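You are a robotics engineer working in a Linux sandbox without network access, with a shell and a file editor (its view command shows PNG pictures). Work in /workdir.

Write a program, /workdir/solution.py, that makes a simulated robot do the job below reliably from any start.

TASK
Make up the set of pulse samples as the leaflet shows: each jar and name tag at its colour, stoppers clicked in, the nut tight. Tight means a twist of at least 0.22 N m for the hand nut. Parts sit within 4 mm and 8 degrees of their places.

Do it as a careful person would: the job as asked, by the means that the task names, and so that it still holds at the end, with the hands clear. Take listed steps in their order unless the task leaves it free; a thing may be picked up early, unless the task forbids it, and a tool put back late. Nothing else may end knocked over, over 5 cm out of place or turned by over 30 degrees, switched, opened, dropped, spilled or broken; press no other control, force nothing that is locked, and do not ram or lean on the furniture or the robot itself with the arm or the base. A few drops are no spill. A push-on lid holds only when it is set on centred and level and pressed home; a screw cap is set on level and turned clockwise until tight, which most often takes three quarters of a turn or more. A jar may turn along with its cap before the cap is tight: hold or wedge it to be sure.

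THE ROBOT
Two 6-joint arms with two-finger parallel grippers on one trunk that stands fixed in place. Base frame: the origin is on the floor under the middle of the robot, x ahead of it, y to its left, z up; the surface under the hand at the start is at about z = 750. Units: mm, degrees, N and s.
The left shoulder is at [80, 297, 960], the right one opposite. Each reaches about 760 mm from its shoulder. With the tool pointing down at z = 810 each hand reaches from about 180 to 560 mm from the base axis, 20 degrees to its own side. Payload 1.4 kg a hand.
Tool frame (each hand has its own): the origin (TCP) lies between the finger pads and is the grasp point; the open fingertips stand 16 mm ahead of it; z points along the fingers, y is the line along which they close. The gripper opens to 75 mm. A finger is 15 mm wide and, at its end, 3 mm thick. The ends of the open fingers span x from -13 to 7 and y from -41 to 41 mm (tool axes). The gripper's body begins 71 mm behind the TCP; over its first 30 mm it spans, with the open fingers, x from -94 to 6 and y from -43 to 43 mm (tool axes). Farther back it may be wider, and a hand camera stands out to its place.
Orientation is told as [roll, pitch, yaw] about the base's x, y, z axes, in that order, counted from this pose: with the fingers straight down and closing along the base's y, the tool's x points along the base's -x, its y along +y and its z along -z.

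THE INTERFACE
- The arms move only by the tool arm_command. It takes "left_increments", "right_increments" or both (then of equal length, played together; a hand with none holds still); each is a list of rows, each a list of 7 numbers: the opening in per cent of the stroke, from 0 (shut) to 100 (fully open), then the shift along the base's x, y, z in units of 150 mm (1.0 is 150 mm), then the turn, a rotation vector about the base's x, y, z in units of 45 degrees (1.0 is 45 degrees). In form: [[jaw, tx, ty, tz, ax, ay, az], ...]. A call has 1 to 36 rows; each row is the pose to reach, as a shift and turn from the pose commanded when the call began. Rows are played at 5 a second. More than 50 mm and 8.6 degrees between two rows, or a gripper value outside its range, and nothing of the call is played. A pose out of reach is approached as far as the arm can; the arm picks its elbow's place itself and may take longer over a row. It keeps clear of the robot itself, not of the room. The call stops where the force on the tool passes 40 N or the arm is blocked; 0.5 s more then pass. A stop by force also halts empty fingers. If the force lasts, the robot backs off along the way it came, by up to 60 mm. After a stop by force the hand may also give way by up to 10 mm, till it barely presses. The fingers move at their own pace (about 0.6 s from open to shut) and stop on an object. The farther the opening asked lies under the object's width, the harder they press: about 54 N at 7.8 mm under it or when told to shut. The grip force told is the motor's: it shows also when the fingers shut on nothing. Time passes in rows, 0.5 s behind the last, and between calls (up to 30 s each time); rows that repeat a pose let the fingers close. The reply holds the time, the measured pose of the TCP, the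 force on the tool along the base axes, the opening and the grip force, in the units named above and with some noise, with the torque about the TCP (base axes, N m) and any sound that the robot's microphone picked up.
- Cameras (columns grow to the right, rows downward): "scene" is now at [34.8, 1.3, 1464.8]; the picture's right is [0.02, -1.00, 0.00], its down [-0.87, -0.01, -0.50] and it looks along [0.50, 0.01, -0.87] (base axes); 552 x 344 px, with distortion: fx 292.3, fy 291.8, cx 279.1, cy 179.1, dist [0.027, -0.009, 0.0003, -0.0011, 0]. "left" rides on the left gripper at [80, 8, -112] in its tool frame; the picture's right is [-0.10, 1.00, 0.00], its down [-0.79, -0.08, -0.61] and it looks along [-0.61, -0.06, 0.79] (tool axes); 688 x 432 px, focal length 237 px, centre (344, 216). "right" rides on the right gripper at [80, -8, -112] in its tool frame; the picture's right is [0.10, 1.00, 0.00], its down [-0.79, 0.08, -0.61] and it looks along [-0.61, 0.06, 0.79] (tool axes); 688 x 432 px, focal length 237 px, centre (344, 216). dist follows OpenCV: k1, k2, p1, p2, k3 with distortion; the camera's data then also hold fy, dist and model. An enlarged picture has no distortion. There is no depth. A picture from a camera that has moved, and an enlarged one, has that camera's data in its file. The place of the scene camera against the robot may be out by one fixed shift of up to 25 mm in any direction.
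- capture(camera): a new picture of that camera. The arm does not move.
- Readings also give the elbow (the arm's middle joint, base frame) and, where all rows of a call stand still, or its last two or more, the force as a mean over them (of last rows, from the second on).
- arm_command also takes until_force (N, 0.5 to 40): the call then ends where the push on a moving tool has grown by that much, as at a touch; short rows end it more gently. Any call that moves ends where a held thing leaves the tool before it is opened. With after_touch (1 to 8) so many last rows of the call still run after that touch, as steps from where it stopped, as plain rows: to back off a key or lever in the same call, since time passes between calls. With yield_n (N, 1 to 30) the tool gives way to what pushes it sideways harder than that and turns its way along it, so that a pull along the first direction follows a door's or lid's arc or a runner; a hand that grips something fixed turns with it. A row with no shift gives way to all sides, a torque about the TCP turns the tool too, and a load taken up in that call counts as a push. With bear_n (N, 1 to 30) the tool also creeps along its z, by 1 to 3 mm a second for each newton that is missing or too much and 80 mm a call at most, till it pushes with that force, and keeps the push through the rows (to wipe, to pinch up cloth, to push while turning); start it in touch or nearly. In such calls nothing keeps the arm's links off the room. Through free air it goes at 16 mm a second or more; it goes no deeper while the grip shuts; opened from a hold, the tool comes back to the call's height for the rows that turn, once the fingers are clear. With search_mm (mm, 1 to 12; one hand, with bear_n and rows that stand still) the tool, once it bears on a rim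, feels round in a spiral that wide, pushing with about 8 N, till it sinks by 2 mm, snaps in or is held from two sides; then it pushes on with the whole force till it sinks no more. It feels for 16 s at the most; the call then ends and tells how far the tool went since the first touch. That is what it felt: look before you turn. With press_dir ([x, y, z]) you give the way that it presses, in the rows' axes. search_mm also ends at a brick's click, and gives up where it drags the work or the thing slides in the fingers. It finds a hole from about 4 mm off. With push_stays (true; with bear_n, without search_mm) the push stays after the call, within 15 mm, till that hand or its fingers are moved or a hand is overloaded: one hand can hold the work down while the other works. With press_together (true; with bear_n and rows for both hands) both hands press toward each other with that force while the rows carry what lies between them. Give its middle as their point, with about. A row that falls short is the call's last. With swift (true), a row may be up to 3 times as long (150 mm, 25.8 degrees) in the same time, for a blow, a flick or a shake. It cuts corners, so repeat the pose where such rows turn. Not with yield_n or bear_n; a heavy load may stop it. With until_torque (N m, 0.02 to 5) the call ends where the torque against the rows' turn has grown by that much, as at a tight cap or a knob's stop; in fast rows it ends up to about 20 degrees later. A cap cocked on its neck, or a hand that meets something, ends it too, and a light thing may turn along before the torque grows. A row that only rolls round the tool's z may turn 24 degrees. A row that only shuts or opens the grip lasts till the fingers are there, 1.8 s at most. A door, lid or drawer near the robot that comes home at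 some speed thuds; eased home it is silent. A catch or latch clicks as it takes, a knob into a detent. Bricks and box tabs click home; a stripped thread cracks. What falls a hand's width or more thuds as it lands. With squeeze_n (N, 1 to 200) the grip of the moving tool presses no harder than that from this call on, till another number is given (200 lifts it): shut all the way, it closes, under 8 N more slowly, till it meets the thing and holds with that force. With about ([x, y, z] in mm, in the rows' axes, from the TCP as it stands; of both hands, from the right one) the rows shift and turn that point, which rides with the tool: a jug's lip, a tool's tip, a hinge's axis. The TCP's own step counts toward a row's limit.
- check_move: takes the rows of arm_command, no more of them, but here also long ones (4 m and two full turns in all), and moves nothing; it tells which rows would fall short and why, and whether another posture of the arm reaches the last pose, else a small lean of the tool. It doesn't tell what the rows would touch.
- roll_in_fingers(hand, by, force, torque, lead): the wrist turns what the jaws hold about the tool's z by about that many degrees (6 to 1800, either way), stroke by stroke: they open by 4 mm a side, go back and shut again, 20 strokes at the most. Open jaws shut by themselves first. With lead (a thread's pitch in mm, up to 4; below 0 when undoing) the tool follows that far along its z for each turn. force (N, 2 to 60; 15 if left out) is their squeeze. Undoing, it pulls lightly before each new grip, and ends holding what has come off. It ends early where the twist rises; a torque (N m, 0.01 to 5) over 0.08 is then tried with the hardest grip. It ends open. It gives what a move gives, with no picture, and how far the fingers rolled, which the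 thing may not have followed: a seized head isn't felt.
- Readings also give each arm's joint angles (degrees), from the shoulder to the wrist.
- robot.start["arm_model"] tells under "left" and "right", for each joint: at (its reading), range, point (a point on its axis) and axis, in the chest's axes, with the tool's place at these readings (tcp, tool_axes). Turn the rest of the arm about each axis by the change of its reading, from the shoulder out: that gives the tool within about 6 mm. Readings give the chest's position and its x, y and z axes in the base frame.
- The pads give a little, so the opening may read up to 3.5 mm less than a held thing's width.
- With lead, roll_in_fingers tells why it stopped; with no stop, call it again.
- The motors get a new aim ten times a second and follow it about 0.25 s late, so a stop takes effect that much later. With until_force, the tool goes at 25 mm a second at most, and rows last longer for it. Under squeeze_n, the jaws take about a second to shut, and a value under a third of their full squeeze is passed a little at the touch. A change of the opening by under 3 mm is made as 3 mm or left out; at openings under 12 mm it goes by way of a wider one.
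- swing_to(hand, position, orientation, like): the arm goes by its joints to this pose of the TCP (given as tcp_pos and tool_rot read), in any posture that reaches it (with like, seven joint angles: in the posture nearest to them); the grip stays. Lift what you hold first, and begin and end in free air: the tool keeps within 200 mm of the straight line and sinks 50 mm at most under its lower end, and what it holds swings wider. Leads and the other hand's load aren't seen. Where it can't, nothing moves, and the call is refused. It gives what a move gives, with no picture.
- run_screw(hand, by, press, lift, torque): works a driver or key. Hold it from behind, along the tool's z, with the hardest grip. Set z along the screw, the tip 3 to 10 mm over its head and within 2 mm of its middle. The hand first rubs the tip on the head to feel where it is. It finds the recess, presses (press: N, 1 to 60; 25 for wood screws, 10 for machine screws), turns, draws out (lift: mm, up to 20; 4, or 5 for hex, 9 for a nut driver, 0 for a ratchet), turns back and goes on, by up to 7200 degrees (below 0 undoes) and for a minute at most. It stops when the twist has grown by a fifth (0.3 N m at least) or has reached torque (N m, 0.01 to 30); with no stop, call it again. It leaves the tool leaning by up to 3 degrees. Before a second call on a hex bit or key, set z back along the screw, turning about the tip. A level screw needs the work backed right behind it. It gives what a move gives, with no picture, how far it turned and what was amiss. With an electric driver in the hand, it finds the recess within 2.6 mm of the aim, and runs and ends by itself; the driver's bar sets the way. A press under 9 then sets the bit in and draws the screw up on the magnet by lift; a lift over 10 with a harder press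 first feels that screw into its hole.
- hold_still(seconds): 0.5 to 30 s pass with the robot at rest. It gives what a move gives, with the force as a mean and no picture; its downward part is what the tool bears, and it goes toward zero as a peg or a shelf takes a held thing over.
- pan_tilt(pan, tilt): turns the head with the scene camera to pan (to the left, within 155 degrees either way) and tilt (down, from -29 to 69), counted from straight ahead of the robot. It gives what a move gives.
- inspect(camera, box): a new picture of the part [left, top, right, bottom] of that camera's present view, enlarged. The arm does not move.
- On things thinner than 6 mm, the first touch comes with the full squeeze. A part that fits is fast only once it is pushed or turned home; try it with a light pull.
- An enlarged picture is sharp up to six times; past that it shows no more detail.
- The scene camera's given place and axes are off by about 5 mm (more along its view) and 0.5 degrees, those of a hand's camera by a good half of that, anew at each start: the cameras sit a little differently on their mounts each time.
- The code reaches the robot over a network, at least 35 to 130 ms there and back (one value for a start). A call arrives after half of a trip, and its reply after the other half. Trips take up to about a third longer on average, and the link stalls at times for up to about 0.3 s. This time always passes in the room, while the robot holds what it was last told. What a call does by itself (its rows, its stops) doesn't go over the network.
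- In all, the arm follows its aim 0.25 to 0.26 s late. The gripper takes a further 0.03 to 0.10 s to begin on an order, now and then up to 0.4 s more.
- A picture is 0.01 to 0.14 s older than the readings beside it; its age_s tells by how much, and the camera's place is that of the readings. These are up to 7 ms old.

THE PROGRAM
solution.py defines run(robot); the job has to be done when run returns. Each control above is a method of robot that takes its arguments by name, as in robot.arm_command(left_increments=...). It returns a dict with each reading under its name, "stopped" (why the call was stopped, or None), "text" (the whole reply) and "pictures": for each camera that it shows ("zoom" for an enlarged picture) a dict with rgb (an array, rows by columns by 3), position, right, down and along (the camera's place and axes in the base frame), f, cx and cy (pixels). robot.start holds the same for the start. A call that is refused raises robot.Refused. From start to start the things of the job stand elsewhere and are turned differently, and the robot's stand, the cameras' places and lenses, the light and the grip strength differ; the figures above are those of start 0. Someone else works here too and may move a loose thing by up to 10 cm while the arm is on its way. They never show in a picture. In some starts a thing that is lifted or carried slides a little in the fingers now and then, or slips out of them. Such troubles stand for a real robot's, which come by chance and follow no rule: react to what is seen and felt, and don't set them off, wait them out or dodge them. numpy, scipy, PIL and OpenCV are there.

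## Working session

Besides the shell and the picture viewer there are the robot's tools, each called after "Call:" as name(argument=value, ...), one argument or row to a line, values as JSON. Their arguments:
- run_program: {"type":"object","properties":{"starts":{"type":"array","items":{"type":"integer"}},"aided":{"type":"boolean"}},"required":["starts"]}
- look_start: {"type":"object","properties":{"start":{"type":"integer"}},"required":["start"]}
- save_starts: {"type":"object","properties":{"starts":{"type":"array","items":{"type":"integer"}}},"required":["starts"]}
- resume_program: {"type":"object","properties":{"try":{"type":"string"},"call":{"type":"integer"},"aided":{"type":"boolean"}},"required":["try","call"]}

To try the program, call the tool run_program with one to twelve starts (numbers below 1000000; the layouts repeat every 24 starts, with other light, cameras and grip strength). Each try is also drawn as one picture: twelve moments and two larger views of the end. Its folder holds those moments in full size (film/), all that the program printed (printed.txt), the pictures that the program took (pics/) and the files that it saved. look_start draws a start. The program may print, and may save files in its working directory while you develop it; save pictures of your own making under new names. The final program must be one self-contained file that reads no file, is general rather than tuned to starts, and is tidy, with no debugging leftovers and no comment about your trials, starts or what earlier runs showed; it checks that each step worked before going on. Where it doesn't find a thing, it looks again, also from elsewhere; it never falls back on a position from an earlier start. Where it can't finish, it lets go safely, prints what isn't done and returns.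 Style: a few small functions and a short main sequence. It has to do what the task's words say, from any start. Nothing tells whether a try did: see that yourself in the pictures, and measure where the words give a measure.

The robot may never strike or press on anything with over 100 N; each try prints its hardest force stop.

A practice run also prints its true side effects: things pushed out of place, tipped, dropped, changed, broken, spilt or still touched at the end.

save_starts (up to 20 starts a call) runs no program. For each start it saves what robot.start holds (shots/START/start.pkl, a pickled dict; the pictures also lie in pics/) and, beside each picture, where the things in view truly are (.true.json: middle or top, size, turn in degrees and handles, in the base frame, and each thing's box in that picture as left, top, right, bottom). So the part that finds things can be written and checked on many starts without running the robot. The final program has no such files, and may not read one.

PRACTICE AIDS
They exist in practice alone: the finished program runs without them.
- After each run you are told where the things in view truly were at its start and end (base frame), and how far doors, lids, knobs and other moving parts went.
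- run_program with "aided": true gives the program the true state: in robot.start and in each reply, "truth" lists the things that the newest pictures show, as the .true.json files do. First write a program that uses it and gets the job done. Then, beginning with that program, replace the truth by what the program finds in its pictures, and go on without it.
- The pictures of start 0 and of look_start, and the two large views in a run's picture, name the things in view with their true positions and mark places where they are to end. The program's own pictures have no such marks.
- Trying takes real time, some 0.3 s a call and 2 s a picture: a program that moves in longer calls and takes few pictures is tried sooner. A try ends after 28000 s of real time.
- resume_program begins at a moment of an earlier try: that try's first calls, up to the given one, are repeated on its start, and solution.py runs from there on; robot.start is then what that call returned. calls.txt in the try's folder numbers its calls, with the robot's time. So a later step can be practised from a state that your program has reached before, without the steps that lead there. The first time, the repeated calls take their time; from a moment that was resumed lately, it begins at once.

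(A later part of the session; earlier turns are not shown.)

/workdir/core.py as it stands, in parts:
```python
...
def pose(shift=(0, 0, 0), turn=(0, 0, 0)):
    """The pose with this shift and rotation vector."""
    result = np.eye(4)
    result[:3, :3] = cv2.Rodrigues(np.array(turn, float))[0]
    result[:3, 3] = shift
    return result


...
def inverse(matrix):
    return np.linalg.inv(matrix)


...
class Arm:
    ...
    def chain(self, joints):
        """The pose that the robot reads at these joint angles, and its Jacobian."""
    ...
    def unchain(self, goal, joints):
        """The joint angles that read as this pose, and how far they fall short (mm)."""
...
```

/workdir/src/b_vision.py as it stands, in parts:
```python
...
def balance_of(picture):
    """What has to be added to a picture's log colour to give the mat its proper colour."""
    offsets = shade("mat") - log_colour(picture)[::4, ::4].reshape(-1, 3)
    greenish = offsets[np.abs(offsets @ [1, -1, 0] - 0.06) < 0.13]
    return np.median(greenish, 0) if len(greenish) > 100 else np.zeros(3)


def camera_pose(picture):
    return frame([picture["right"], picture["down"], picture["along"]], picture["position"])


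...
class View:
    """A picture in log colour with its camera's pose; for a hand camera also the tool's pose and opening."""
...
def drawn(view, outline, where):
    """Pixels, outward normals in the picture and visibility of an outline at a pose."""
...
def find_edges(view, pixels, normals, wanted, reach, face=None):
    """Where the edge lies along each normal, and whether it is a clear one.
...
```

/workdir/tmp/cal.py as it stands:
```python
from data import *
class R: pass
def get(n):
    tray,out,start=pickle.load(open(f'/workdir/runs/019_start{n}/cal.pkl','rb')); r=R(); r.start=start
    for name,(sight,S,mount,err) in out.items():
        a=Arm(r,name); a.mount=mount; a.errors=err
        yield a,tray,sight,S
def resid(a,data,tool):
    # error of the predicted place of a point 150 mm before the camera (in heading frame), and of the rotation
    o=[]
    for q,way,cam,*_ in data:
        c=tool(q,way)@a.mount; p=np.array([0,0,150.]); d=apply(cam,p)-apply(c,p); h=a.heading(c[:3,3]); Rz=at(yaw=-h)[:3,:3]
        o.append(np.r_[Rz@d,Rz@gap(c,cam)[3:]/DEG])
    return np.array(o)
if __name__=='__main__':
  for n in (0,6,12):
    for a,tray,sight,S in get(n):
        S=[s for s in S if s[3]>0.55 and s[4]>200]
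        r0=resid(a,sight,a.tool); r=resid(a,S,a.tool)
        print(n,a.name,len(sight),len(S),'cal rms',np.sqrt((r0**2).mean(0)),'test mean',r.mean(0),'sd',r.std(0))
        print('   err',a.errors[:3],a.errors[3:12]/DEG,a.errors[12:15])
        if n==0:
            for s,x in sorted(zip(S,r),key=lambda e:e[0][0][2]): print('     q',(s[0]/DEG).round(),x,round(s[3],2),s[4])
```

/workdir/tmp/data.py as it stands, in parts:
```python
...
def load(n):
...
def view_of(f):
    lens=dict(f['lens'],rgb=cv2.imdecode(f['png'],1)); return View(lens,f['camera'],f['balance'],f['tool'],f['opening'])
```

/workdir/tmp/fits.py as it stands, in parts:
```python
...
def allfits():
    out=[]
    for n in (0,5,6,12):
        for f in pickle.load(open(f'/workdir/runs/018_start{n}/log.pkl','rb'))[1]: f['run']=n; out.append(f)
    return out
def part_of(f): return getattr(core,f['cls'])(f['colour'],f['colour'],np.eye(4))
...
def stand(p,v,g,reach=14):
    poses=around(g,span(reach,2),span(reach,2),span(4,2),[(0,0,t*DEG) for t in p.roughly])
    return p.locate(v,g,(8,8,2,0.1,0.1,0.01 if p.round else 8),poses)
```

View /workdir/tmp/Jar.png

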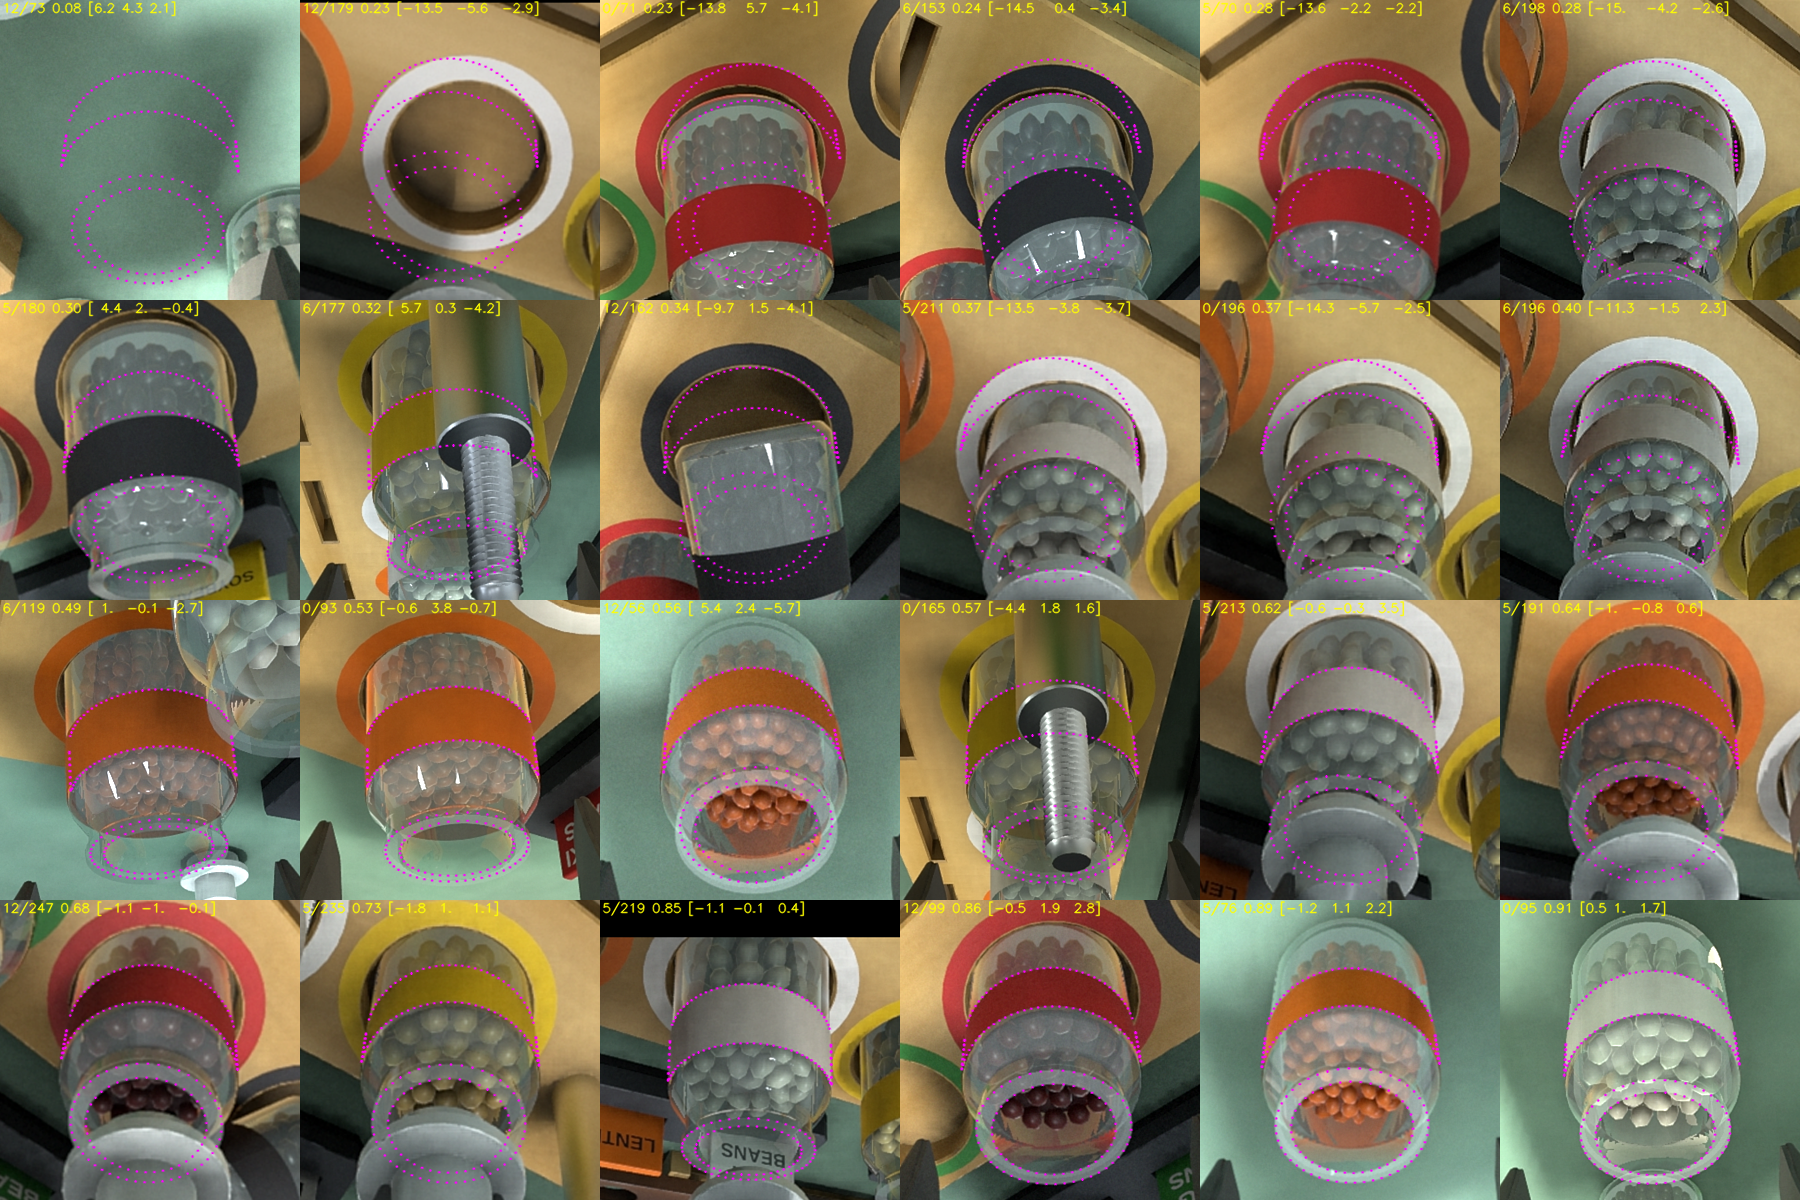

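View /workdir/tmp/Stopper.png

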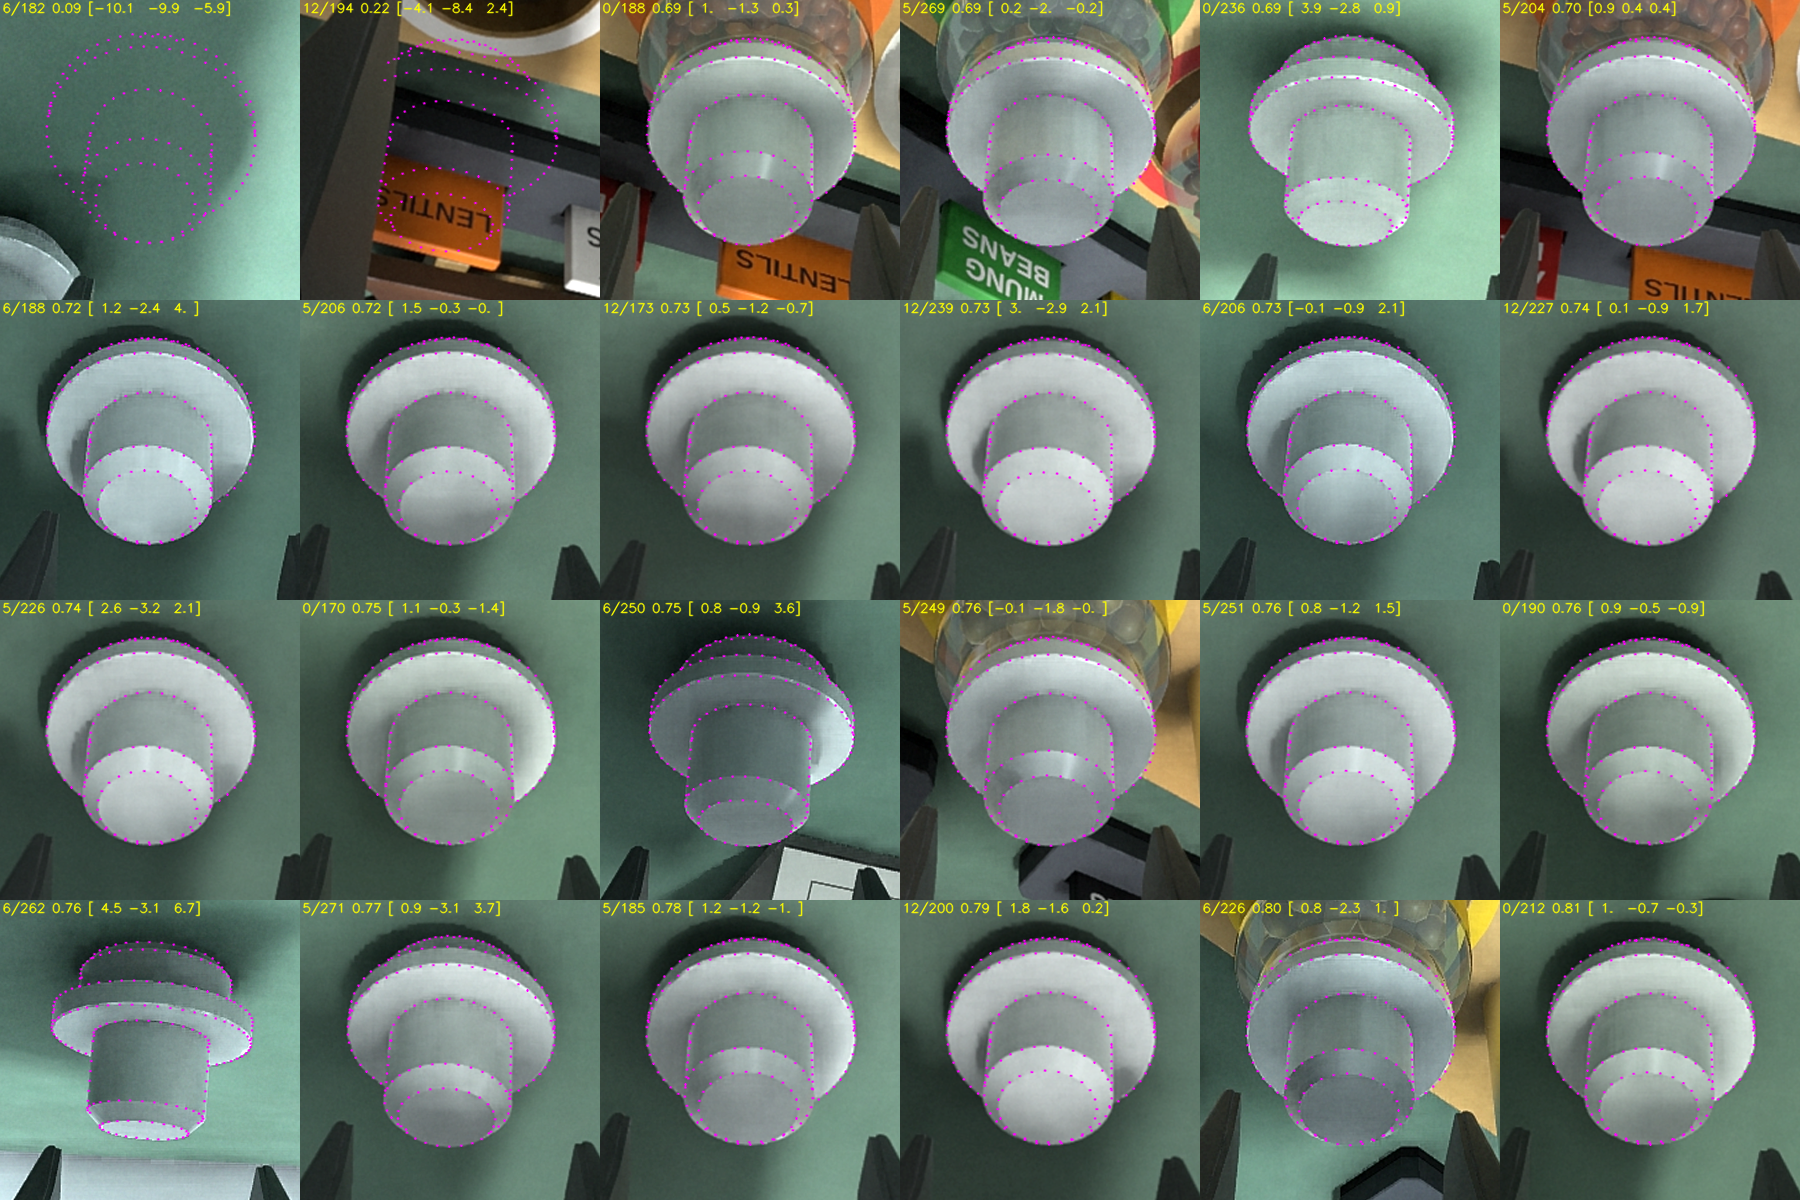

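View /workdir/tmp/Tag.png

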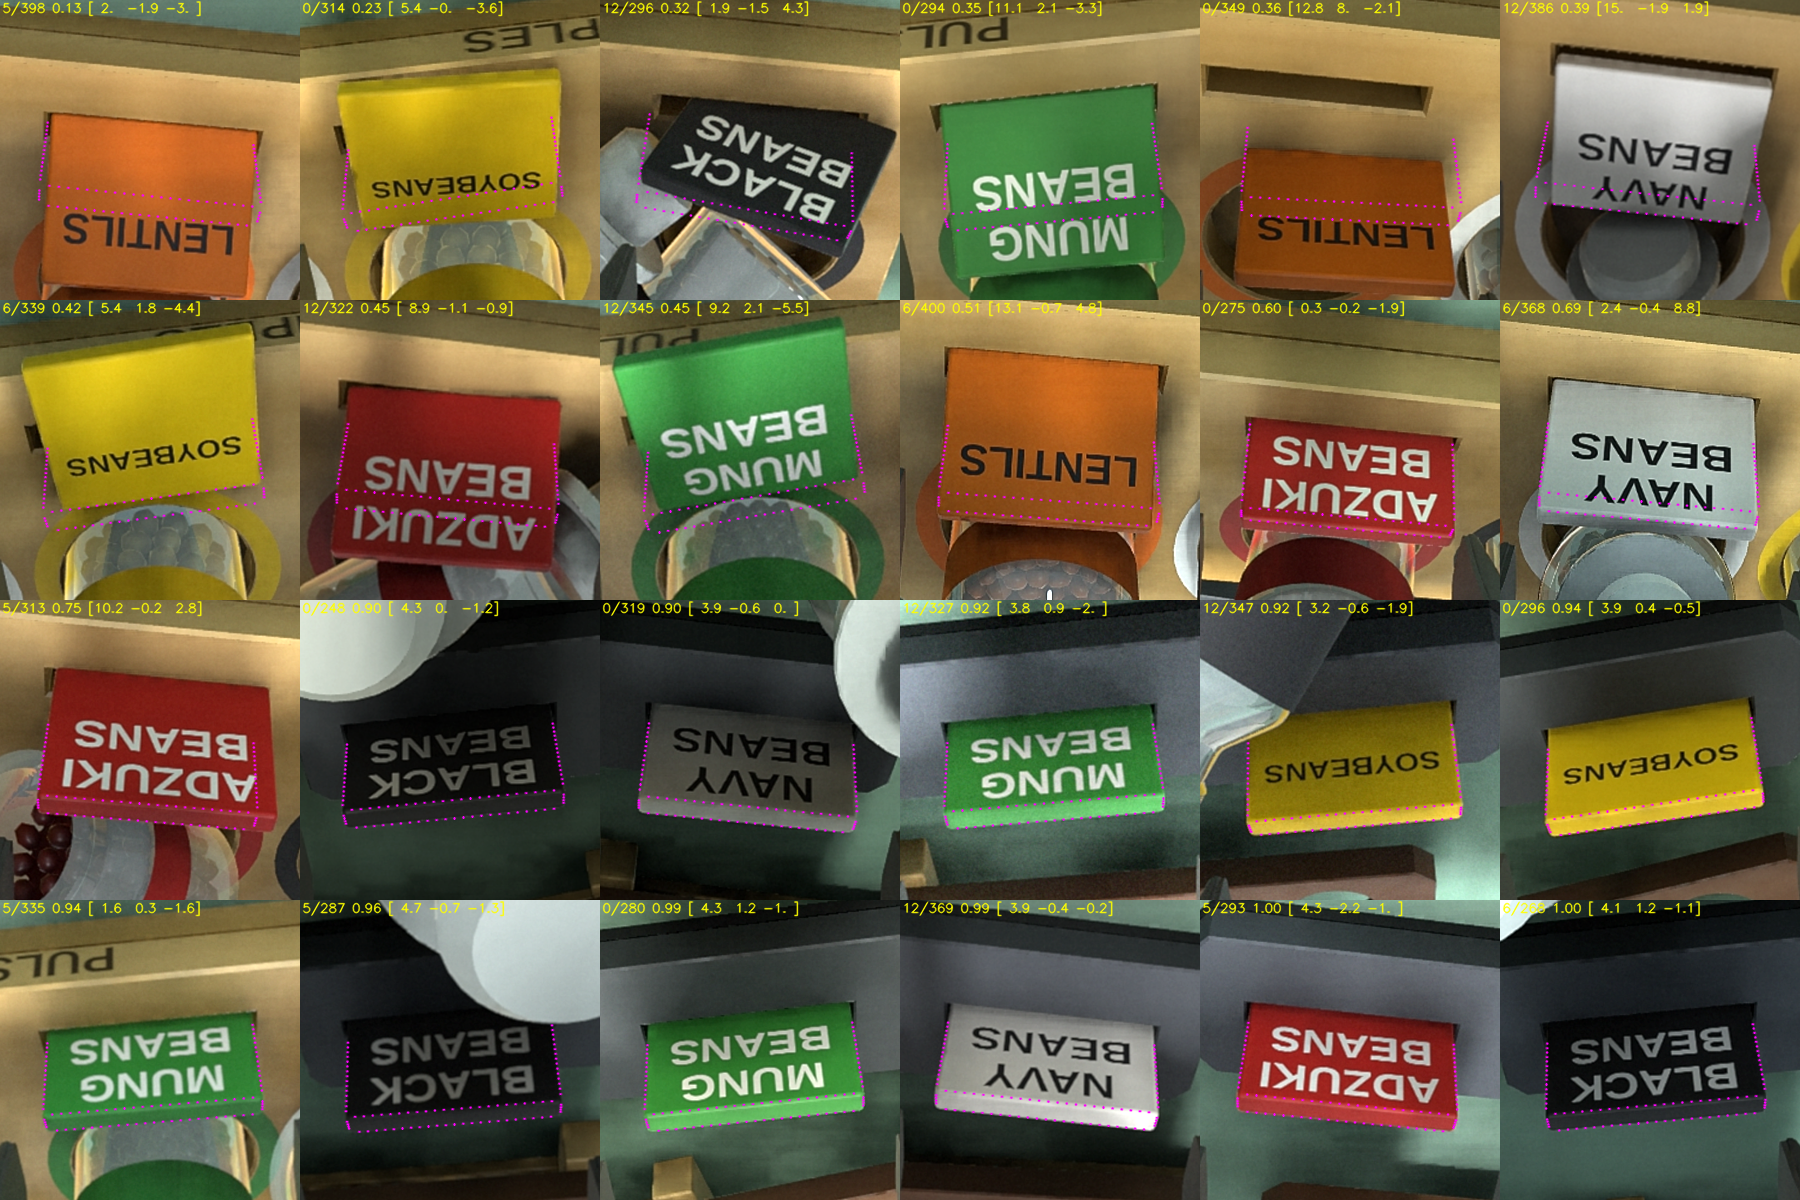

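```bash
cd /workdir/tmp; cat > cal2.py <<'E'
from cal import *
def mk(a,D,extra):
    def tool(q,way,e):
        J=a.chain(q)[1]
        sag=np.zeros(6); sag[1:4]=-e[24:27]*J[2,1:4]/300*DEG
        return a.tool(q+sag,way,e[:24])
    return tool
def fitm(a,data,D,mean):
    tool=mk(a,D,None)
    def mis(e):
        g=[gap(tool(q,w,e)@a.mount,c) for q,w,c,*_ in data]
        return np.r_[(g/np.repeat([0.7,0.17*DEG],3)).ravel(),(e-mean)/D]
    e=least_squares(mis,np.r_[a.errors,mean[24:]],x_scale=D,max_nfev=8).x
    return e,lambda q,w:tool(q,w,e)
if __name__=='__main__':
  for n in (0,6,12):
    for a,tray,sight,S in get(n):
        S=[s for s in S if s[3]>0.55 and s[4]>200]
        for lab,d23,sg in (('base',1,1e-3),('loose',4,1e-3),('sag',1,1),('both',4,1)):
            D=np.r_[Arm.DOUBT,[sg]*3]; D[7:9]=d23*DEG
            e,t=fitm(a,S+sight,D,np.zeros(27)); r=resid(a,S+sight,t)
            print(n,a.name,lab.ljust(5),'sd',r.std(0),'zeros',e[6:12]/DEG,'sag',e[24:],'base',e[:3],e[3:5]/DEG)
E
python3 cal2.py
```

```text
0 left base  sd [0.5  0.52 0.52 0.08 0.19 0.1 ] zeros [-1.47  0.63  0.09  2.61 -3.58  0.23] sag [0. 0. 0.] base [15.34  1.18 -3.46] [ 0.07 -0.66]
0 left loose sd [0.51 0.52 0.52 0.08 0.19 0.1 ] zeros [-1.47  0.64  0.1   2.6  -3.58  0.23] sag [0. 0. 0.] base [15.42  1.14 -3.42] [ 0.07 -0.67]
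0 left sag   sd [0.35 0.49 0.36 0.08 0.1  0.1 ] zeros [-1.51 -0.08  0.4   2.89 -3.63  0.19] sag [ 0.43 -0.56  1.03] base [15.79  0.76 -5.5 ] [ 0.06 -0.67]
0 left both  sd [0.35 0.49 0.35 0.08 0.1  0.1 ] zeros [-1.5  -0.09  0.42  2.88 -3.63  0.19] sag [ 0.44 -0.58  1.04] base [15.81  0.76 -5.5 ] [ 0.06 -0.67]
0 right base  sd [0.47 0.43 0.43 0.11 0.18 0.07] zeros [ 0.32  0.55  0.69 -3.91  0.5  -3.03] sag [0. 0. 0.] base [-8.02 -1.67  3.24] [-0.01 -0.47]
0 right loose sd [0.48 0.43 0.44 0.11 0.18 0.07] zeros [ 0.32  0.56  0.71 -3.94  0.5  -3.03] sag [0. 0. 0.] base [-7.94 -1.62  3.38] [-0.01 -0.47]
0 right sag   sd [0.34 0.37 0.39 0.1  0.12 0.07] zeros [ 0.32  0.04  0.79 -3.59  0.52 -3.04] sag [ 0.3 -0.4  1. ] base [-8.13 -0.95  1.87] [ 0.02 -0.45]
0 right both  sd [0.35 0.37 0.39 0.1  0.12 0.07] zeros [ 0.32  0.03  0.83 -3.62  0.52 -3.04] sag [ 0.3  -0.42  1.02] base [-8.08 -0.93  1.94] [ 0.02 -0.45]
6 left base  sd [0.52 0.4  0.46 0.07 0.17 0.06] zeros [ 0.08  0.29  0.63 -2.09  0.53 -0.09] sag [0. 0. 0.] base [ 5.74 -2.53  0.6 ] [ 0.02 -0.53]
6 left loose sd [0.52 0.4  0.46 0.07 0.17 0.06] zeros [ 0.08  0.3   0.65 -2.11  0.53 -0.09] sag [0. 0. 0.] base [ 5.81 -2.56  0.69] [ 0.02 -0.54]
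6 left sag   sd [0.38 0.37 0.35 0.07 0.1  0.06] zeros [ 0.05 -0.31  0.8  -1.83  0.49 -0.12] sag [ 0.37 -0.38  0.8 ] base [ 6.1  -2.88 -0.92] [ 0.02 -0.54]
6 left both  sd [0.38 0.37 0.35 0.07 0.1  0.06] zeros [ 0.06 -0.33  0.85 -1.84  0.49 -0.12] sag [ 0.38 -0.41  0.82] base [ 6.11 -2.87 -0.93] [ 0.02 -0.54]
6 right base  sd [0.57 0.32 0.45 0.09 0.17 0.08] zeros [ 1.1   0.49  0.22  1.48  3.38 -2.35] sag [0. 0. 0.] base [23.08  0.66 -4.98] [-0.11 -0.85]
6 right loose sd [0.57 0.32 0.45 0.09 0.17 0.08] zeros [ 1.1   0.5   0.23  1.47  3.38 -2.35] sag [0. 0. 0.] base [23.13  0.69 -4.92] [-0.11 -0.85]
6 right sag   sd [0.37 0.28 0.39 0.08 0.09 0.08] zeros [ 1.11 -0.21  0.42  1.8   3.43 -2.36] sag [ 0.42 -0.52  1.19] base [23.04  1.82 -6.8 ] [-0.06 -0.83]
6 right both  sd [0.37 0.27 0.39 0.08 0.09 0.08] zeros [ 1.11 -0.23  0.45  1.79  3.43 -2.36] sag [ 0.43 -0.54  1.2 ] base [23.05  1.83 -6.8 ] [-0.06 -0.83]
12 left base  sd [0.45 0.62 0.58 0.09 0.18 0.09] zeros [-0.54  1.07  0.96  1.27 -1.44  1.06] sag [0. 0. 0.] base [35.08 -4.05 -0.32] [ 0.42 -1.01]
12 left loose sd [0.46 0.62 0.58 0.09 0.18 0.09] zeros [-0.54  1.09  0.99  1.23 -1.44  1.07] sag [0. 0. 0.] base [35.23 -4.15 -0.11] [ 0.41 -1.02]
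12 left sag   sd [0.33 0.59 0.49 0.09 0.13 0.09] zeros [-0.57  0.79  0.95  1.36 -1.49  1.  ] sag [ 0.19 -0.18  0.76] base [34.82 -4.7  -0.61] [ 0.39 -1.  ]
12 left both  sd [0.33 0.59 0.49 0.09 0.13 0.09] zeros [-0.57  0.82  0.99  1.32 -1.5   1.  ] sag [ 0.18 -0.19  0.77] base [34.93 -4.76 -0.44] [ 0.39 -1.01]
12 right base  sd [0.63 0.49 0.73 0.14 0.2  0.09] zeros [-0.05  1.13  1.1   0.23 -1.69 -0.74] sag [0. 0. 0.] base [ 34.86 -19.22   0.98] [-0.17 -0.93]
12 right loose sd [0.64 0.48 0.74 0.14 0.2  0.09] zeros [-0.05  1.15  1.15  0.17 -1.68 -0.74] sag [0. 0. 0.] base [ 35.01 -19.14   1.28] [-0.16 -0.94]
12 right sag   sd [0.52 0.45 0.72 0.14 0.15 0.09] zeros [-0.04  0.85  1.07  0.5  -1.64 -0.75] sag [ 0.13 -0.26  0.94] base [ 34.62 -18.43   0.11] [-0.13 -0.91]
12 right both  sd [0.53 0.44 0.72 0.14 0.15 0.09] zeros [-0.04  0.89  1.13  0.44 -1.64 -0.74] sag [ 0.11 -0.27  0.95] base [ 34.74 -18.41   0.36] [-0.13 -0.91]
```

```bash
cd /workdir/tmp; cat > t2.py <<'E'
from fits import *
F=[f for f in allfits() if not f['held']]
for cls in ('Jar','Stopper','Tag'):
    R=[]
    for f in F:
        if f['cls']!=cls or f['guess'][2,3]>755: continue
        v=view_of(f); p=part_of(f); g=f['guess']
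        w,s=stand(p,v,g)
        if s<0.65: continue
        side=1 if (cls=='Jar' or (cls=='Tag' and f['tool'][1,3]>20)) else -1
        R.append([f['run'],*w[:3,3]-[0,0,750+p.foot],np.hypot(w[0,3]-80,w[1,3]-297*side),np.degrees(np.arccos(-f['tool'][2,2])),s])
    R=np.array(R); print(cls); print(R[np.lexsort((R[:,1],R[:,0]))].round(1))
E
python3 t2.py
```

```text
Jar
[[  0.  287.5 297.9   0.8 207.5  14.4   0.9]
 [  0.  387.  409.9   1.2 327.1  29.8   0.9]
 [  0.  446.8 318.9   1.7 367.4  20.    0.9]
 [  0.  554.4 316.7   3.3 474.8  15.7   0.9]
 [  0.  555.4 395.5   3.6 485.5  15.5   0.9]
 [  0.  597.3 558.8   5.3 579.8  30.3   0.7]
 [  5.  228.8 178.4   1.7 190.3   9.3   0.8]
 [  5.  290.3 377.7   2.2 225.3  14.3   0.9]
 [  5.  328.7 146.4   1.1 290.7  16.    0.9]
 [  5.  329.1 146.3   3.1 291.1  15.    0.9]
 [  5.  429.1 300.3   0.6 349.1  30.    0.9]
 [  5.  471.7 473.3   3.3 429.6  19.8   0.9]
 [  5.  507.1 351.6   2.8 430.6  15.1   0.9]
 [  5.  507.5 274.8   2.4 428.   14.7   0.9]
 [  6.  303.  216.5   0.7 237.1  14.3   0.9]
 [  6.  386.8 316.4   0.8 307.4  24.6   0.9]
 [  6.  392.  493.6   1.7 368.8  34.4   0.8]
 [  6.  465.3 322.8   2.1 386.2  15.    0.9]
 [  6.  535.1 374.6   3.3 461.7  15.6   0.9]
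 [  6.  648.8 483.8   4.7 598.7  36.    0.8]
 [ 12.  319.4 175.8   3.9 268.3  19.9   0.8]
 [ 12.  334.2  94.    1.  325.3  15.5   0.9]
 [ 12.  418.8 190.8   1.4 355.1  14.7   0.9]
 [ 12.  450.6 315.8   1.6 371.1  24.8   0.9]
 [ 12.  492.9 238.7   2.  417.   14.7   0.9]
 [ 12.  583.8 226.4   2.8 508.7  15.1   0.9]]
Stopper
[[   0.   402.6 -272.3   -1.4  323.5   14.3    0.7]
 [   0.   406.7 -342.    -0.9  329.8   14.6    0.8]
 [   0.   471.5 -482.2    0.8  433.1   34.4    0.7]
 [   0.   478.9 -325.6   -0.4  400.    15.1    0.8]
 [   0.   488.4 -424.5    0.7  427.9   24.7    0.9]
 [   0.   635.5 -419.5    2.3  568.8   44.3    0.8]
 [   5.   383.8 -316.9   -1.   304.4   14.3    0.8]
 [   5.   447.  -373.6   -0.   374.9   14.7    0.7]
 [   5.   492.6 -462.     2.   444.4   15.1    0.7]
 [   5.   610.2 -310.9    1.5  530.4   15.1    0.8]
 [   5.   625.9 -482.6    3.7  576.6   24.4    0.8]
 [   5.   659.8 -393.9    3.   587.9   35.1    0.8]
 [   6.   448.4 -527.1    3.9  434.4   14.6    0.7]
 [   6.   551.6 -408.     2.5  484.5   19.6    0.8]
 [   6.   558.3 -285.1    2.   478.4   15.5    0.7]
 [   6.   674.6 -302.5    3.5  594.6   34.6    0.8]
 [   6.   748.5 -429.6    6.7  681.5   52.     0.8]
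 [  12.   315.2 -495.     0.2  307.5   14.7    0.8]
 [  12.   354.9 -368.6   -0.8  284.1   15.     0.7]
 [  12.   527.1 -537.6    2.1  507.7   15.2    0.7]
 [  12.   530.8 -466.1    1.7  481.4   15.4    0.7]
 [  12.   647.7 -384.2    2.2  574.4   24.5    0.8]]
Tag
[[   0.   531.3  -37.3   -0.   520.7   19.3    0.9]
 [   0.   533.2   70.9   -1.3  506.4   14.6    0.9]
 [   0.   535.1 -102.    -0.6  495.1   14.8    1. ]
 [   0.   542.3 -169.6   -1.   479.5   34.9    1. ]
 [   0.   543.6  136.8   -1.1  490.4   19.8    1. ]
 [   0.   553.7  201.4   -0.6  483.2   20.     0.9]
 [   5.   554.   149.4   -1.5  496.4   19.9    1. ]
 [   5.   558.5   84.8   -1.7  523.5   20.4    1. ]
 [   5.   562.9   18.2   -1.3  576.7   25.3    1. ]
 [   5.   569.3  -92.2   -0.4  530.4   14.7    1. ]
 [   5.   574.2 -157.8   -0.8  513.4   14.9    1. ]
 [   5.   577.4 -224.9   -1.1  502.6   20.2    1. ]
 [   6.   552.7   90.1   -1.1  516.    20.4    1. ]
 [   6.   555.5  155.9   -1.   496.    20.1    1. ]
 [   6.   559.2  222.2   -0.8  485.    19.7    1. ]
 [   6.   561.7 -180.1   -0.5  495.6   30.     1. ]
 [   6.   564.3 -112.5    0.1  518.3   14.2    1. ]
 [   6.   564.9  -47.4   -0.5  545.4   25.     1. ]
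 [  12.   557.4  103.6   -1.9  515.1   29.7    0.9]
 [  12.   560.2   39.5   -2.   544.9   20.3    0.9]
 [  12.   563.4 -256.3   -0.7  485.2   14.5    1. ]
 [  12.   563.5  -26.5    0.2  554.    24.9    1. ]
 [  12.   565.7 -189.6   -1.1  497.4   15.5    1. ]
 [  12.   568.  -122.7   -0.2  518.2   15.1    1. ]]
```

```bash
cd /workdir/tmp; cat > cal3.py <<'E'
from cal import *
from fits import *
import os
if not os.path.exists('obs.pkl'):
    F=[f for f in allfits() if not f['held'] and f['run']!=5 and f['guess'][2,3]<755]
    O=[]
    for f in F:
        v=view_of(f); p=part_of(f); w,s=stand(p,v,f['guess'])
        if s<0.65 or (f['run'],f['n'])==(12,56): continue
        side='left' if (f['cls']=='Jar' or (f['cls']=='Tag' and f['tool'][1,3]>20)) else 'right'
        O.append((f['run'],side,f['cls'],camera_pose(f['lens']),inverse(f['camera'])@w,750+p.foot,f['tool']))
    pickle.dump(O,open('obs.pkl','wb'))
O=pickle.load(open('obs.pkl','rb'))
A=[]
for n in (0,6,12):
    for a,tray,sight,S in get(n):
        S=[s for s in S if s[3]>0.55 and s[4]>200]
        ob=[]
        for r,side,cls,cam,rel,z,tool in O:
            if r==n and side==a.name:
                q,sh=a.unchain(cam@inverse(a.read_mount),a.solve(tool)[0])
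                if sh<0.1: ob.append((q,rel,z,('Jar','Stopper','Tag').index(cls)))
        A.append((a,tray,sight,S,ob))
def feats(q):
    t1=q[1]; t2=q[1]+q[2]; t3=t2+q[3]
    return np.array([np.sin(t1),np.sin(t2),np.sin(t3),q[1]-.8,q[2]-1.3,q[3]-1])
names='2s1 2s2 2s3 3s2 3s3 4s3 g2 g3 g4 tilt roll dx dz zJ zS zT'.split()
def tool(a,q,way,e,g):
    f=feats(q); d=np.zeros(6); d[1]=g[:3]@f[:3]+g[6]*f[3]; d[2]=g[3:5]@f[1:3]+g[7]*f[4]; d[3]=g[5]*f[2]+g[8]*f[5]
    return a.tool(q+d*DEG,way,e)@a.mount@pose((0,g[11],g[12]))
def res(k,e,g,D):
    a,tray,sight,S,ob=A[k]; T=tray@pose(turn=(g[10]*DEG,g[9]*DEG,0))@inverse(tray)
    r=(np.array([gap(tool(a,q,w,e,g),T@c) for q,w,c,*_ in S+sight])/np.repeat([0.5,0.11*DEG],3)).ravel()
    z=np.array([((tool(a,q,np.zeros(6),e,g)@rel)[2,3]-z0-g[13+c])/0.6 for q,rel,z0,c in ob])
    return np.r_[r,z,e/D],z
def jac(fn,x,st): 
    r=fn(x); return r,np.transpose([(fn(x+np.eye(len(x))[i]*st[i])-r)/st[i] for i in range(len(x))])
D=Arm.DOUBT.copy(); D[3:5]=0.05*DEG; D[:2]=30
L=[]
for k in range(6):
    e=A[k][0].errors; x=np.r_[e,np.zeros(16)]
    r,J=jac(lambda x:res(k,x[:24],x[24:],D)[0],x,np.r_[D*1e-3,np.ones(16)*1e-3]); L.append((r,J,len(A[k][4])))
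def solve(use):
    idx=[names.index(u) for u in use.split()]+[13,14,15]
    rows=sum(len(r) for r,_,_ in L); M=np.zeros((rows,144+len(idx))); b=np.zeros(rows); i=0; zs=[]
    for k,(r,J,nz) in enumerate(L):
        M[i:i+len(r),24*k:24*k+24]=J[:,:24]; M[i:i+len(r),144:]=J[:,24:][:,idx]; b[i:i+len(r)]=r; i+=len(r); zs+=list(range(i-24-nz,i-24))
    x=np.linalg.lstsq(M,-b,rcond=None)[0]; rr=M@x+b
    print(f'{use:34s} chi2 {rr@rr:.0f}/{rows} zsd {rr[zs].std()*.6:.2f}',x[144:])
for u in ('','tilt','tilt roll','4s3','tilt 4s3','g4','tilt g4','tilt g2 g3 g4','tilt dx dz','tilt 2s1 2s2 2s3 3s2 3s3 4s3','2s1 2s2 2s3 3s2 3s3 4s3','tilt 2s1 4s3','tilt 2s1 3s2 4s3','tilt 2s1 3s2 4s3 dx dz','tilt 4s3 dx dz'): solve(u)
E
python3 cal3.py
```

```text
                                   chi2 2684/1402 zsd 1.45 [ 1.41 -0.84 -2.71]
tilt                               chi2 2124/1402 zsd 1.69 [ 0.65  1.74 -1.04 -3.14]
tilt roll                          chi2 2124/1402 zsd 1.69 [ 0.65 -0.02  1.66 -0.95 -3.14]
4s3                                chi2 2308/1402 zsd 1.44 [ 0.65  1.43 -0.83 -2.55]
tilt 4s3                           chi2 1794/1402 zsd 1.68 [ 0.62  0.61  1.75 -1.03 -2.96]
g4                                 chi2 2465/1402 zsd 1.45 [-0.34  1.42 -0.83 -2.52]
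tilt g4                            chi2 1906/1402 zsd 1.66 [ 0.65 -0.34  1.76 -1.03 -2.94]
tilt g2 g3 g4                      chi2 1758/1402 zsd 1.68 [ 0.63 -0.25 -0.36 -0.5   1.96 -0.66 -2.64]
tilt dx dz                         chi2 2123/1402 zsd 1.69 [ 0.65 -0.24  0.39  1.74 -1.04 -3.14]
tilt 2s1 2s2 2s3 3s2 3s3 4s3       chi2 1712/1402 zsd 1.65 [ 0.63  0.12  0.08  0.26 -0.23 -0.59  0.99  1.56 -1.36 -3.21]
2s1 2s2 2s3 3s2 3s3 4s3            chi2 2188/1402 zsd 1.43 [ 0.19  0.21  0.35  0.03 -0.56  1.    1.29 -1.22 -3.04]
tilt 2s1 4s3                       chi2 1777/1402 zsd 1.72 [ 0.6   0.11  0.67  1.62 -1.36 -3.32]
tilt 2s1 3s2 4s3                   chi2 1777/1402 zsd 1.72 [ 0.6   0.12 -0.02  0.67  1.61 -1.37 -3.32]
tilt 2s1 3s2 4s3 dx dz             chi2 1765/1402 zsd 1.72 [ 0.6   0.12 -0.04  0.68 -1.22  0.96  1.6  -1.39 -3.34]
tilt 4s3 dx dz                     chi2 1782/1402 zsd 1.68 [ 0.62  0.62 -1.2   0.93  1.75 -1.03 -2.97]
```

```bash
cd /workdir/tmp; sed -i '$d' cal3.py; cat > cal4.py <<'E'
from cal3 import *
for k,(a,tray,sight,S,ob) in enumerate(A):
    print(k,a.name)
    for q,rel,z0,c in ob:
        w=a.tool(q,np.zeros(6))@a.mount@rel; print('  ',c,w[:3,3]-[0,0,z0],(q/DEG).round())
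E
python3 cal4.py | head -40
```

```text
0 left
   0 [287.57 297.14   0.32] [  1.  -5. 142.  31.  83. -45.]
   0 [387.29 409.41   0.63] [-17.   6. 133.   8.  93.  -1.]
   0 [446.74 319.76   1.1 ] [ -2.  22. 111.  25.  93.  -0.]
   0 [554.23 318.35   2.56] [-1. 49. 65. 48. 93. -0.]
   0 [555.01 397.2    2.82] [-10.  51.  62.  50.  93.  -0.]
   0 [596.26 560.7    4.48] [-24.  60.  48.  39.  94.  -0.]
   2 [533.8   72.57  -1.91] [28. 58. 54. 52. 97. 16.]
   2 [544.01 138.36  -1.67] [21. 48. 72. 38. 96.  9.]
   2 [553.84 202.44  -1.2 ] [13. 46. 76. 35. 93. -2.]
1 right
   1 [ 402.27 -272.28   -1.7 ] [  4.  26. 113.  30.  89.   3.]
   1 [ 406.36 -342.78   -1.24] [ -6.  26. 112.  30.  90.   4.]
   1 [ 478.66 -326.45   -0.97] [-4. 39. 91. 38. 89.  4.]
   1 [ 487.88 -425.69    0.04] [-15.  37.  97.  25.  90.   4.]
   1 [ 470.52 -483.72    0.29] [-22.  32. 110.   7.  90.   4.]
   1 [ 634.71 -421.3     1.47] [-11.  52.  76.  11.  90.   4.]
   2 [ 542.3  -171.33   -1.42] [16. 39. 93. 17. 96. 13.]
   2 [531.96 -38.55  -0.23] [29. 64. 43. 58. 97. 27.]
   2 [ 534.84 -101.82   -1.37] [22. 63. 45. 61. 92. 15.]
2 left
   0 [302.6  215.78   0.5 ] [ 18.   2. 135.  31.  85. -15.]
   0 [386.54 316.92   0.57] [ -3.   9. 130.  19.  89.  -1.]
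   0 [391.48 494.02   1.42] [-30.  14. 127.   6.  90.  -0.]
   0 [465.15 323.81   1.76] [-3. 32. 96. 40. 89. -0.]
   0 [534.95 375.99   2.92] [-9. 48. 67. 51. 89. -0.]
   0 [649.17 485.74   4.97] [-17.  67.  36.  42.  89.  -0.]
   2 [553.42  91.49  -1.45] [24. 58. 54. 50. 96. 20.]
   2 [555.96 157.34  -1.34] [16. 52. 65. 45. 93. 12.]
   2 [559.32 223.15  -1.15] [ 9. 50. 71. 42. 88. -2.]
3 right
   1 [ 446.55 -528.94    3.5 ] [-32.  41.  87.  36.  86.   2.]
   1 [ 557.82 -287.24    1.32] [ 1. 51. 69. 43. 86.  2.]
   1 [ 550.61 -409.35    1.93] [-14.  48.  77.  35.  86.   2.]
   1 [ 674.04 -305.38    2.71] [ -3.  63.  52.  31.  77. -12.]
   1 [ 747.09 -432.66    5.86] [-12.  73.  41.  12.  86.   2.]
   2 [ 561.7  -182.18   -1.04] [14. 41. 87. 21. 94. 16.]
   2 [565.65 -49.32  -1.24] [28. 58. 54. 44. 98. 30.]
   2 [ 564.45 -113.84   -0.73] [19. 62. 48. 56. 91. 23.]
4 left
```

```bash
cd /workdir/tmp; sed -i 's/zsd {rr\[zs\].std()\*.6:.2f}'"'"',x\[144:\])/zsd {rr[zs].std()*.6:.2f}'"'"',x[144:]); return rr[zs]*.6/' cal3.py; cat > cal4.py <<'E'
from cal3 import *
z=solve('tilt 4s3'); i=0
for k,(a,tray,sight,S,ob) in enumerate(A):
    print(k,a.name,[(c,round(z[i+j],1)) for j,(q,rel,z0,c) in enumerate(ob)]); i+=len(ob)
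E
python3 cal4.py | sed 's/np.float64//g'
```

```text
tilt 4s3                           chi2 1794/1402 zsd 1.68 [ 0.62  0.61  1.75 -1.03 -2.96]
0 left [(0, (0.7)), (0, (-0.9)), (0, (-0.8)), (0, (-0.9)), (0, (-1.0)), (0, (-0.8)), (2, (0.1)), (2, (0.2)), (2, (0.4))]
1 right [(1, (0.5)), (1, (0.7)), (1, (-0.4)), (1, (0.0)), (1, (0.3)), (1, (-1.4)), (2, (0.2)), (2, (1.3)), (2, (0.2))]
2 left [(0, (0.9)), (0, (-0.4)), (0, (-0.6)), (0, (-0.4)), (0, (-0.6)), (0, (-0.8)), (2, (0.2)), (2, (0.3)), (2, (0.3))]
3 right [(1, (1.6)), (1, (-0.0)), (1, (-0.3)), (1, (-0.9)), (1, (-0.3)), (2, (-0.0)), (2, (-0.0)), (2, (0.4))]
4 left [(0, (1.5)), (0, (10.3)), (0, (-0.6)), (0, (-2.0)), (0, (-1.6)), (0, (-2.0)), (2, (-0.6)), (2, (-0.7))]
5 right [(1, (1.3)), (1, (1.9)), (1, (-0.7)), (1, (-0.9)), (1, (-1.4)), (2, (0.0)), (2, (-0.8)), (2, (-0.4)), (2, (-1.1))]
```

```bash
cd /workdir/tmp; ls ../runs/019_start0/pics | head -8; cat ../runs/019_start0/pics/$(ls ../runs/019_start0/pics | grep left.json | sed -n 3p); cat > bun.py <<'E'
from cal import *
import json,os
from scipy import sparse
from scipy.sparse.linalg import spsolve
T=TRAY; P=T[:,0]; grp=np.zeros(len(T),int); ray=np.zeros((len(T),3))
ys=np.array(list(POCKET_Y.values())); dy=P[:,1]-ys[np.abs(P[:,1][:,None]-ys).argmin(1)]; r=np.hypot(P[:,0],dy)
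G='back front ringout ringin slotfar slotnear slotend ends'.split()
for i,(x,y,z) in enumerate(P):
    if abs(x-34.6)<.01: g=0
    elif abs(x+61)<.01: g=1
    elif abs(abs(y)-221.6)<.01: g=7
    elif abs(r[i]-30.85)<.01 and z==0: g=2
    elif abs(r[i]-25.15)<.01 and z==0: g=3
    elif abs(abs(dy[i])-22.7)<.01: g=6
    else: g=4 if x>SLOT_X else 5
    grp[i]=g
ray=T[:,2].copy()
def collect():
  OB=[]
  for n in (0,6,12):
    for a,tray,sight,S in get(n):
        S=[s[:3] for s in S if s[3]>0.55 and s[4]>200]+list(sight); L=[]
        for f in sorted(glob.glob(f'/workdir/runs/019_start{n}/pics/*_{a.name}.json')):
            j=json.load(open(f)); j['rgb']=cv2.imread(f[:-4]+'png')[...,::-1]
            cam=camera_pose(j); d=[np.linalg.norm(gap(a.chain(s[0])[0]@a.read_mount,cam)[:3]) for s in S]
            if min(d)>0.4: continue
            q,way,c=S[int(np.argmin(d))]; v=View(j,c,balance_of(j),c@inverse(a.mount),0)
            px,nm,seen=drawn(v,T,tray); off,clear=find_edges(v,px[seen],nm[seen],T[seen,3:],2)
            idx=np.flatnonzero(seen)[clear]; j.pop('rgb')
            L.append((q,way,c,j,idx,px[idx]+off[clear,None]*nm[idx],nm[idx]))
        OB.append((n,a.name,L))
  return OB
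if __name__=='__main__':
    OB=collect(); pickle.dump(OB,open('bun.pkl','wb')); print([len(o[2]) for o in OB])
E
python3 bun.py
```

```text
000_left.json
000_left.png
000_right.json
000_right.png
000_scene.json
000_scene.png
003_scene.json
003_scene.png
{"position": [341.0, 300.0, 1005.8], "right": [0.6805, 0.7222, -0.1235], "down": [0.5805, -0.4286, 0.6923], "along": [0.4472, -0.5429, -0.7109], "f": 237.1, "cx": 344.0, "cy": 216.0, "age_s": 0.114}[34, 34, 34, 34, 31, 34]
```

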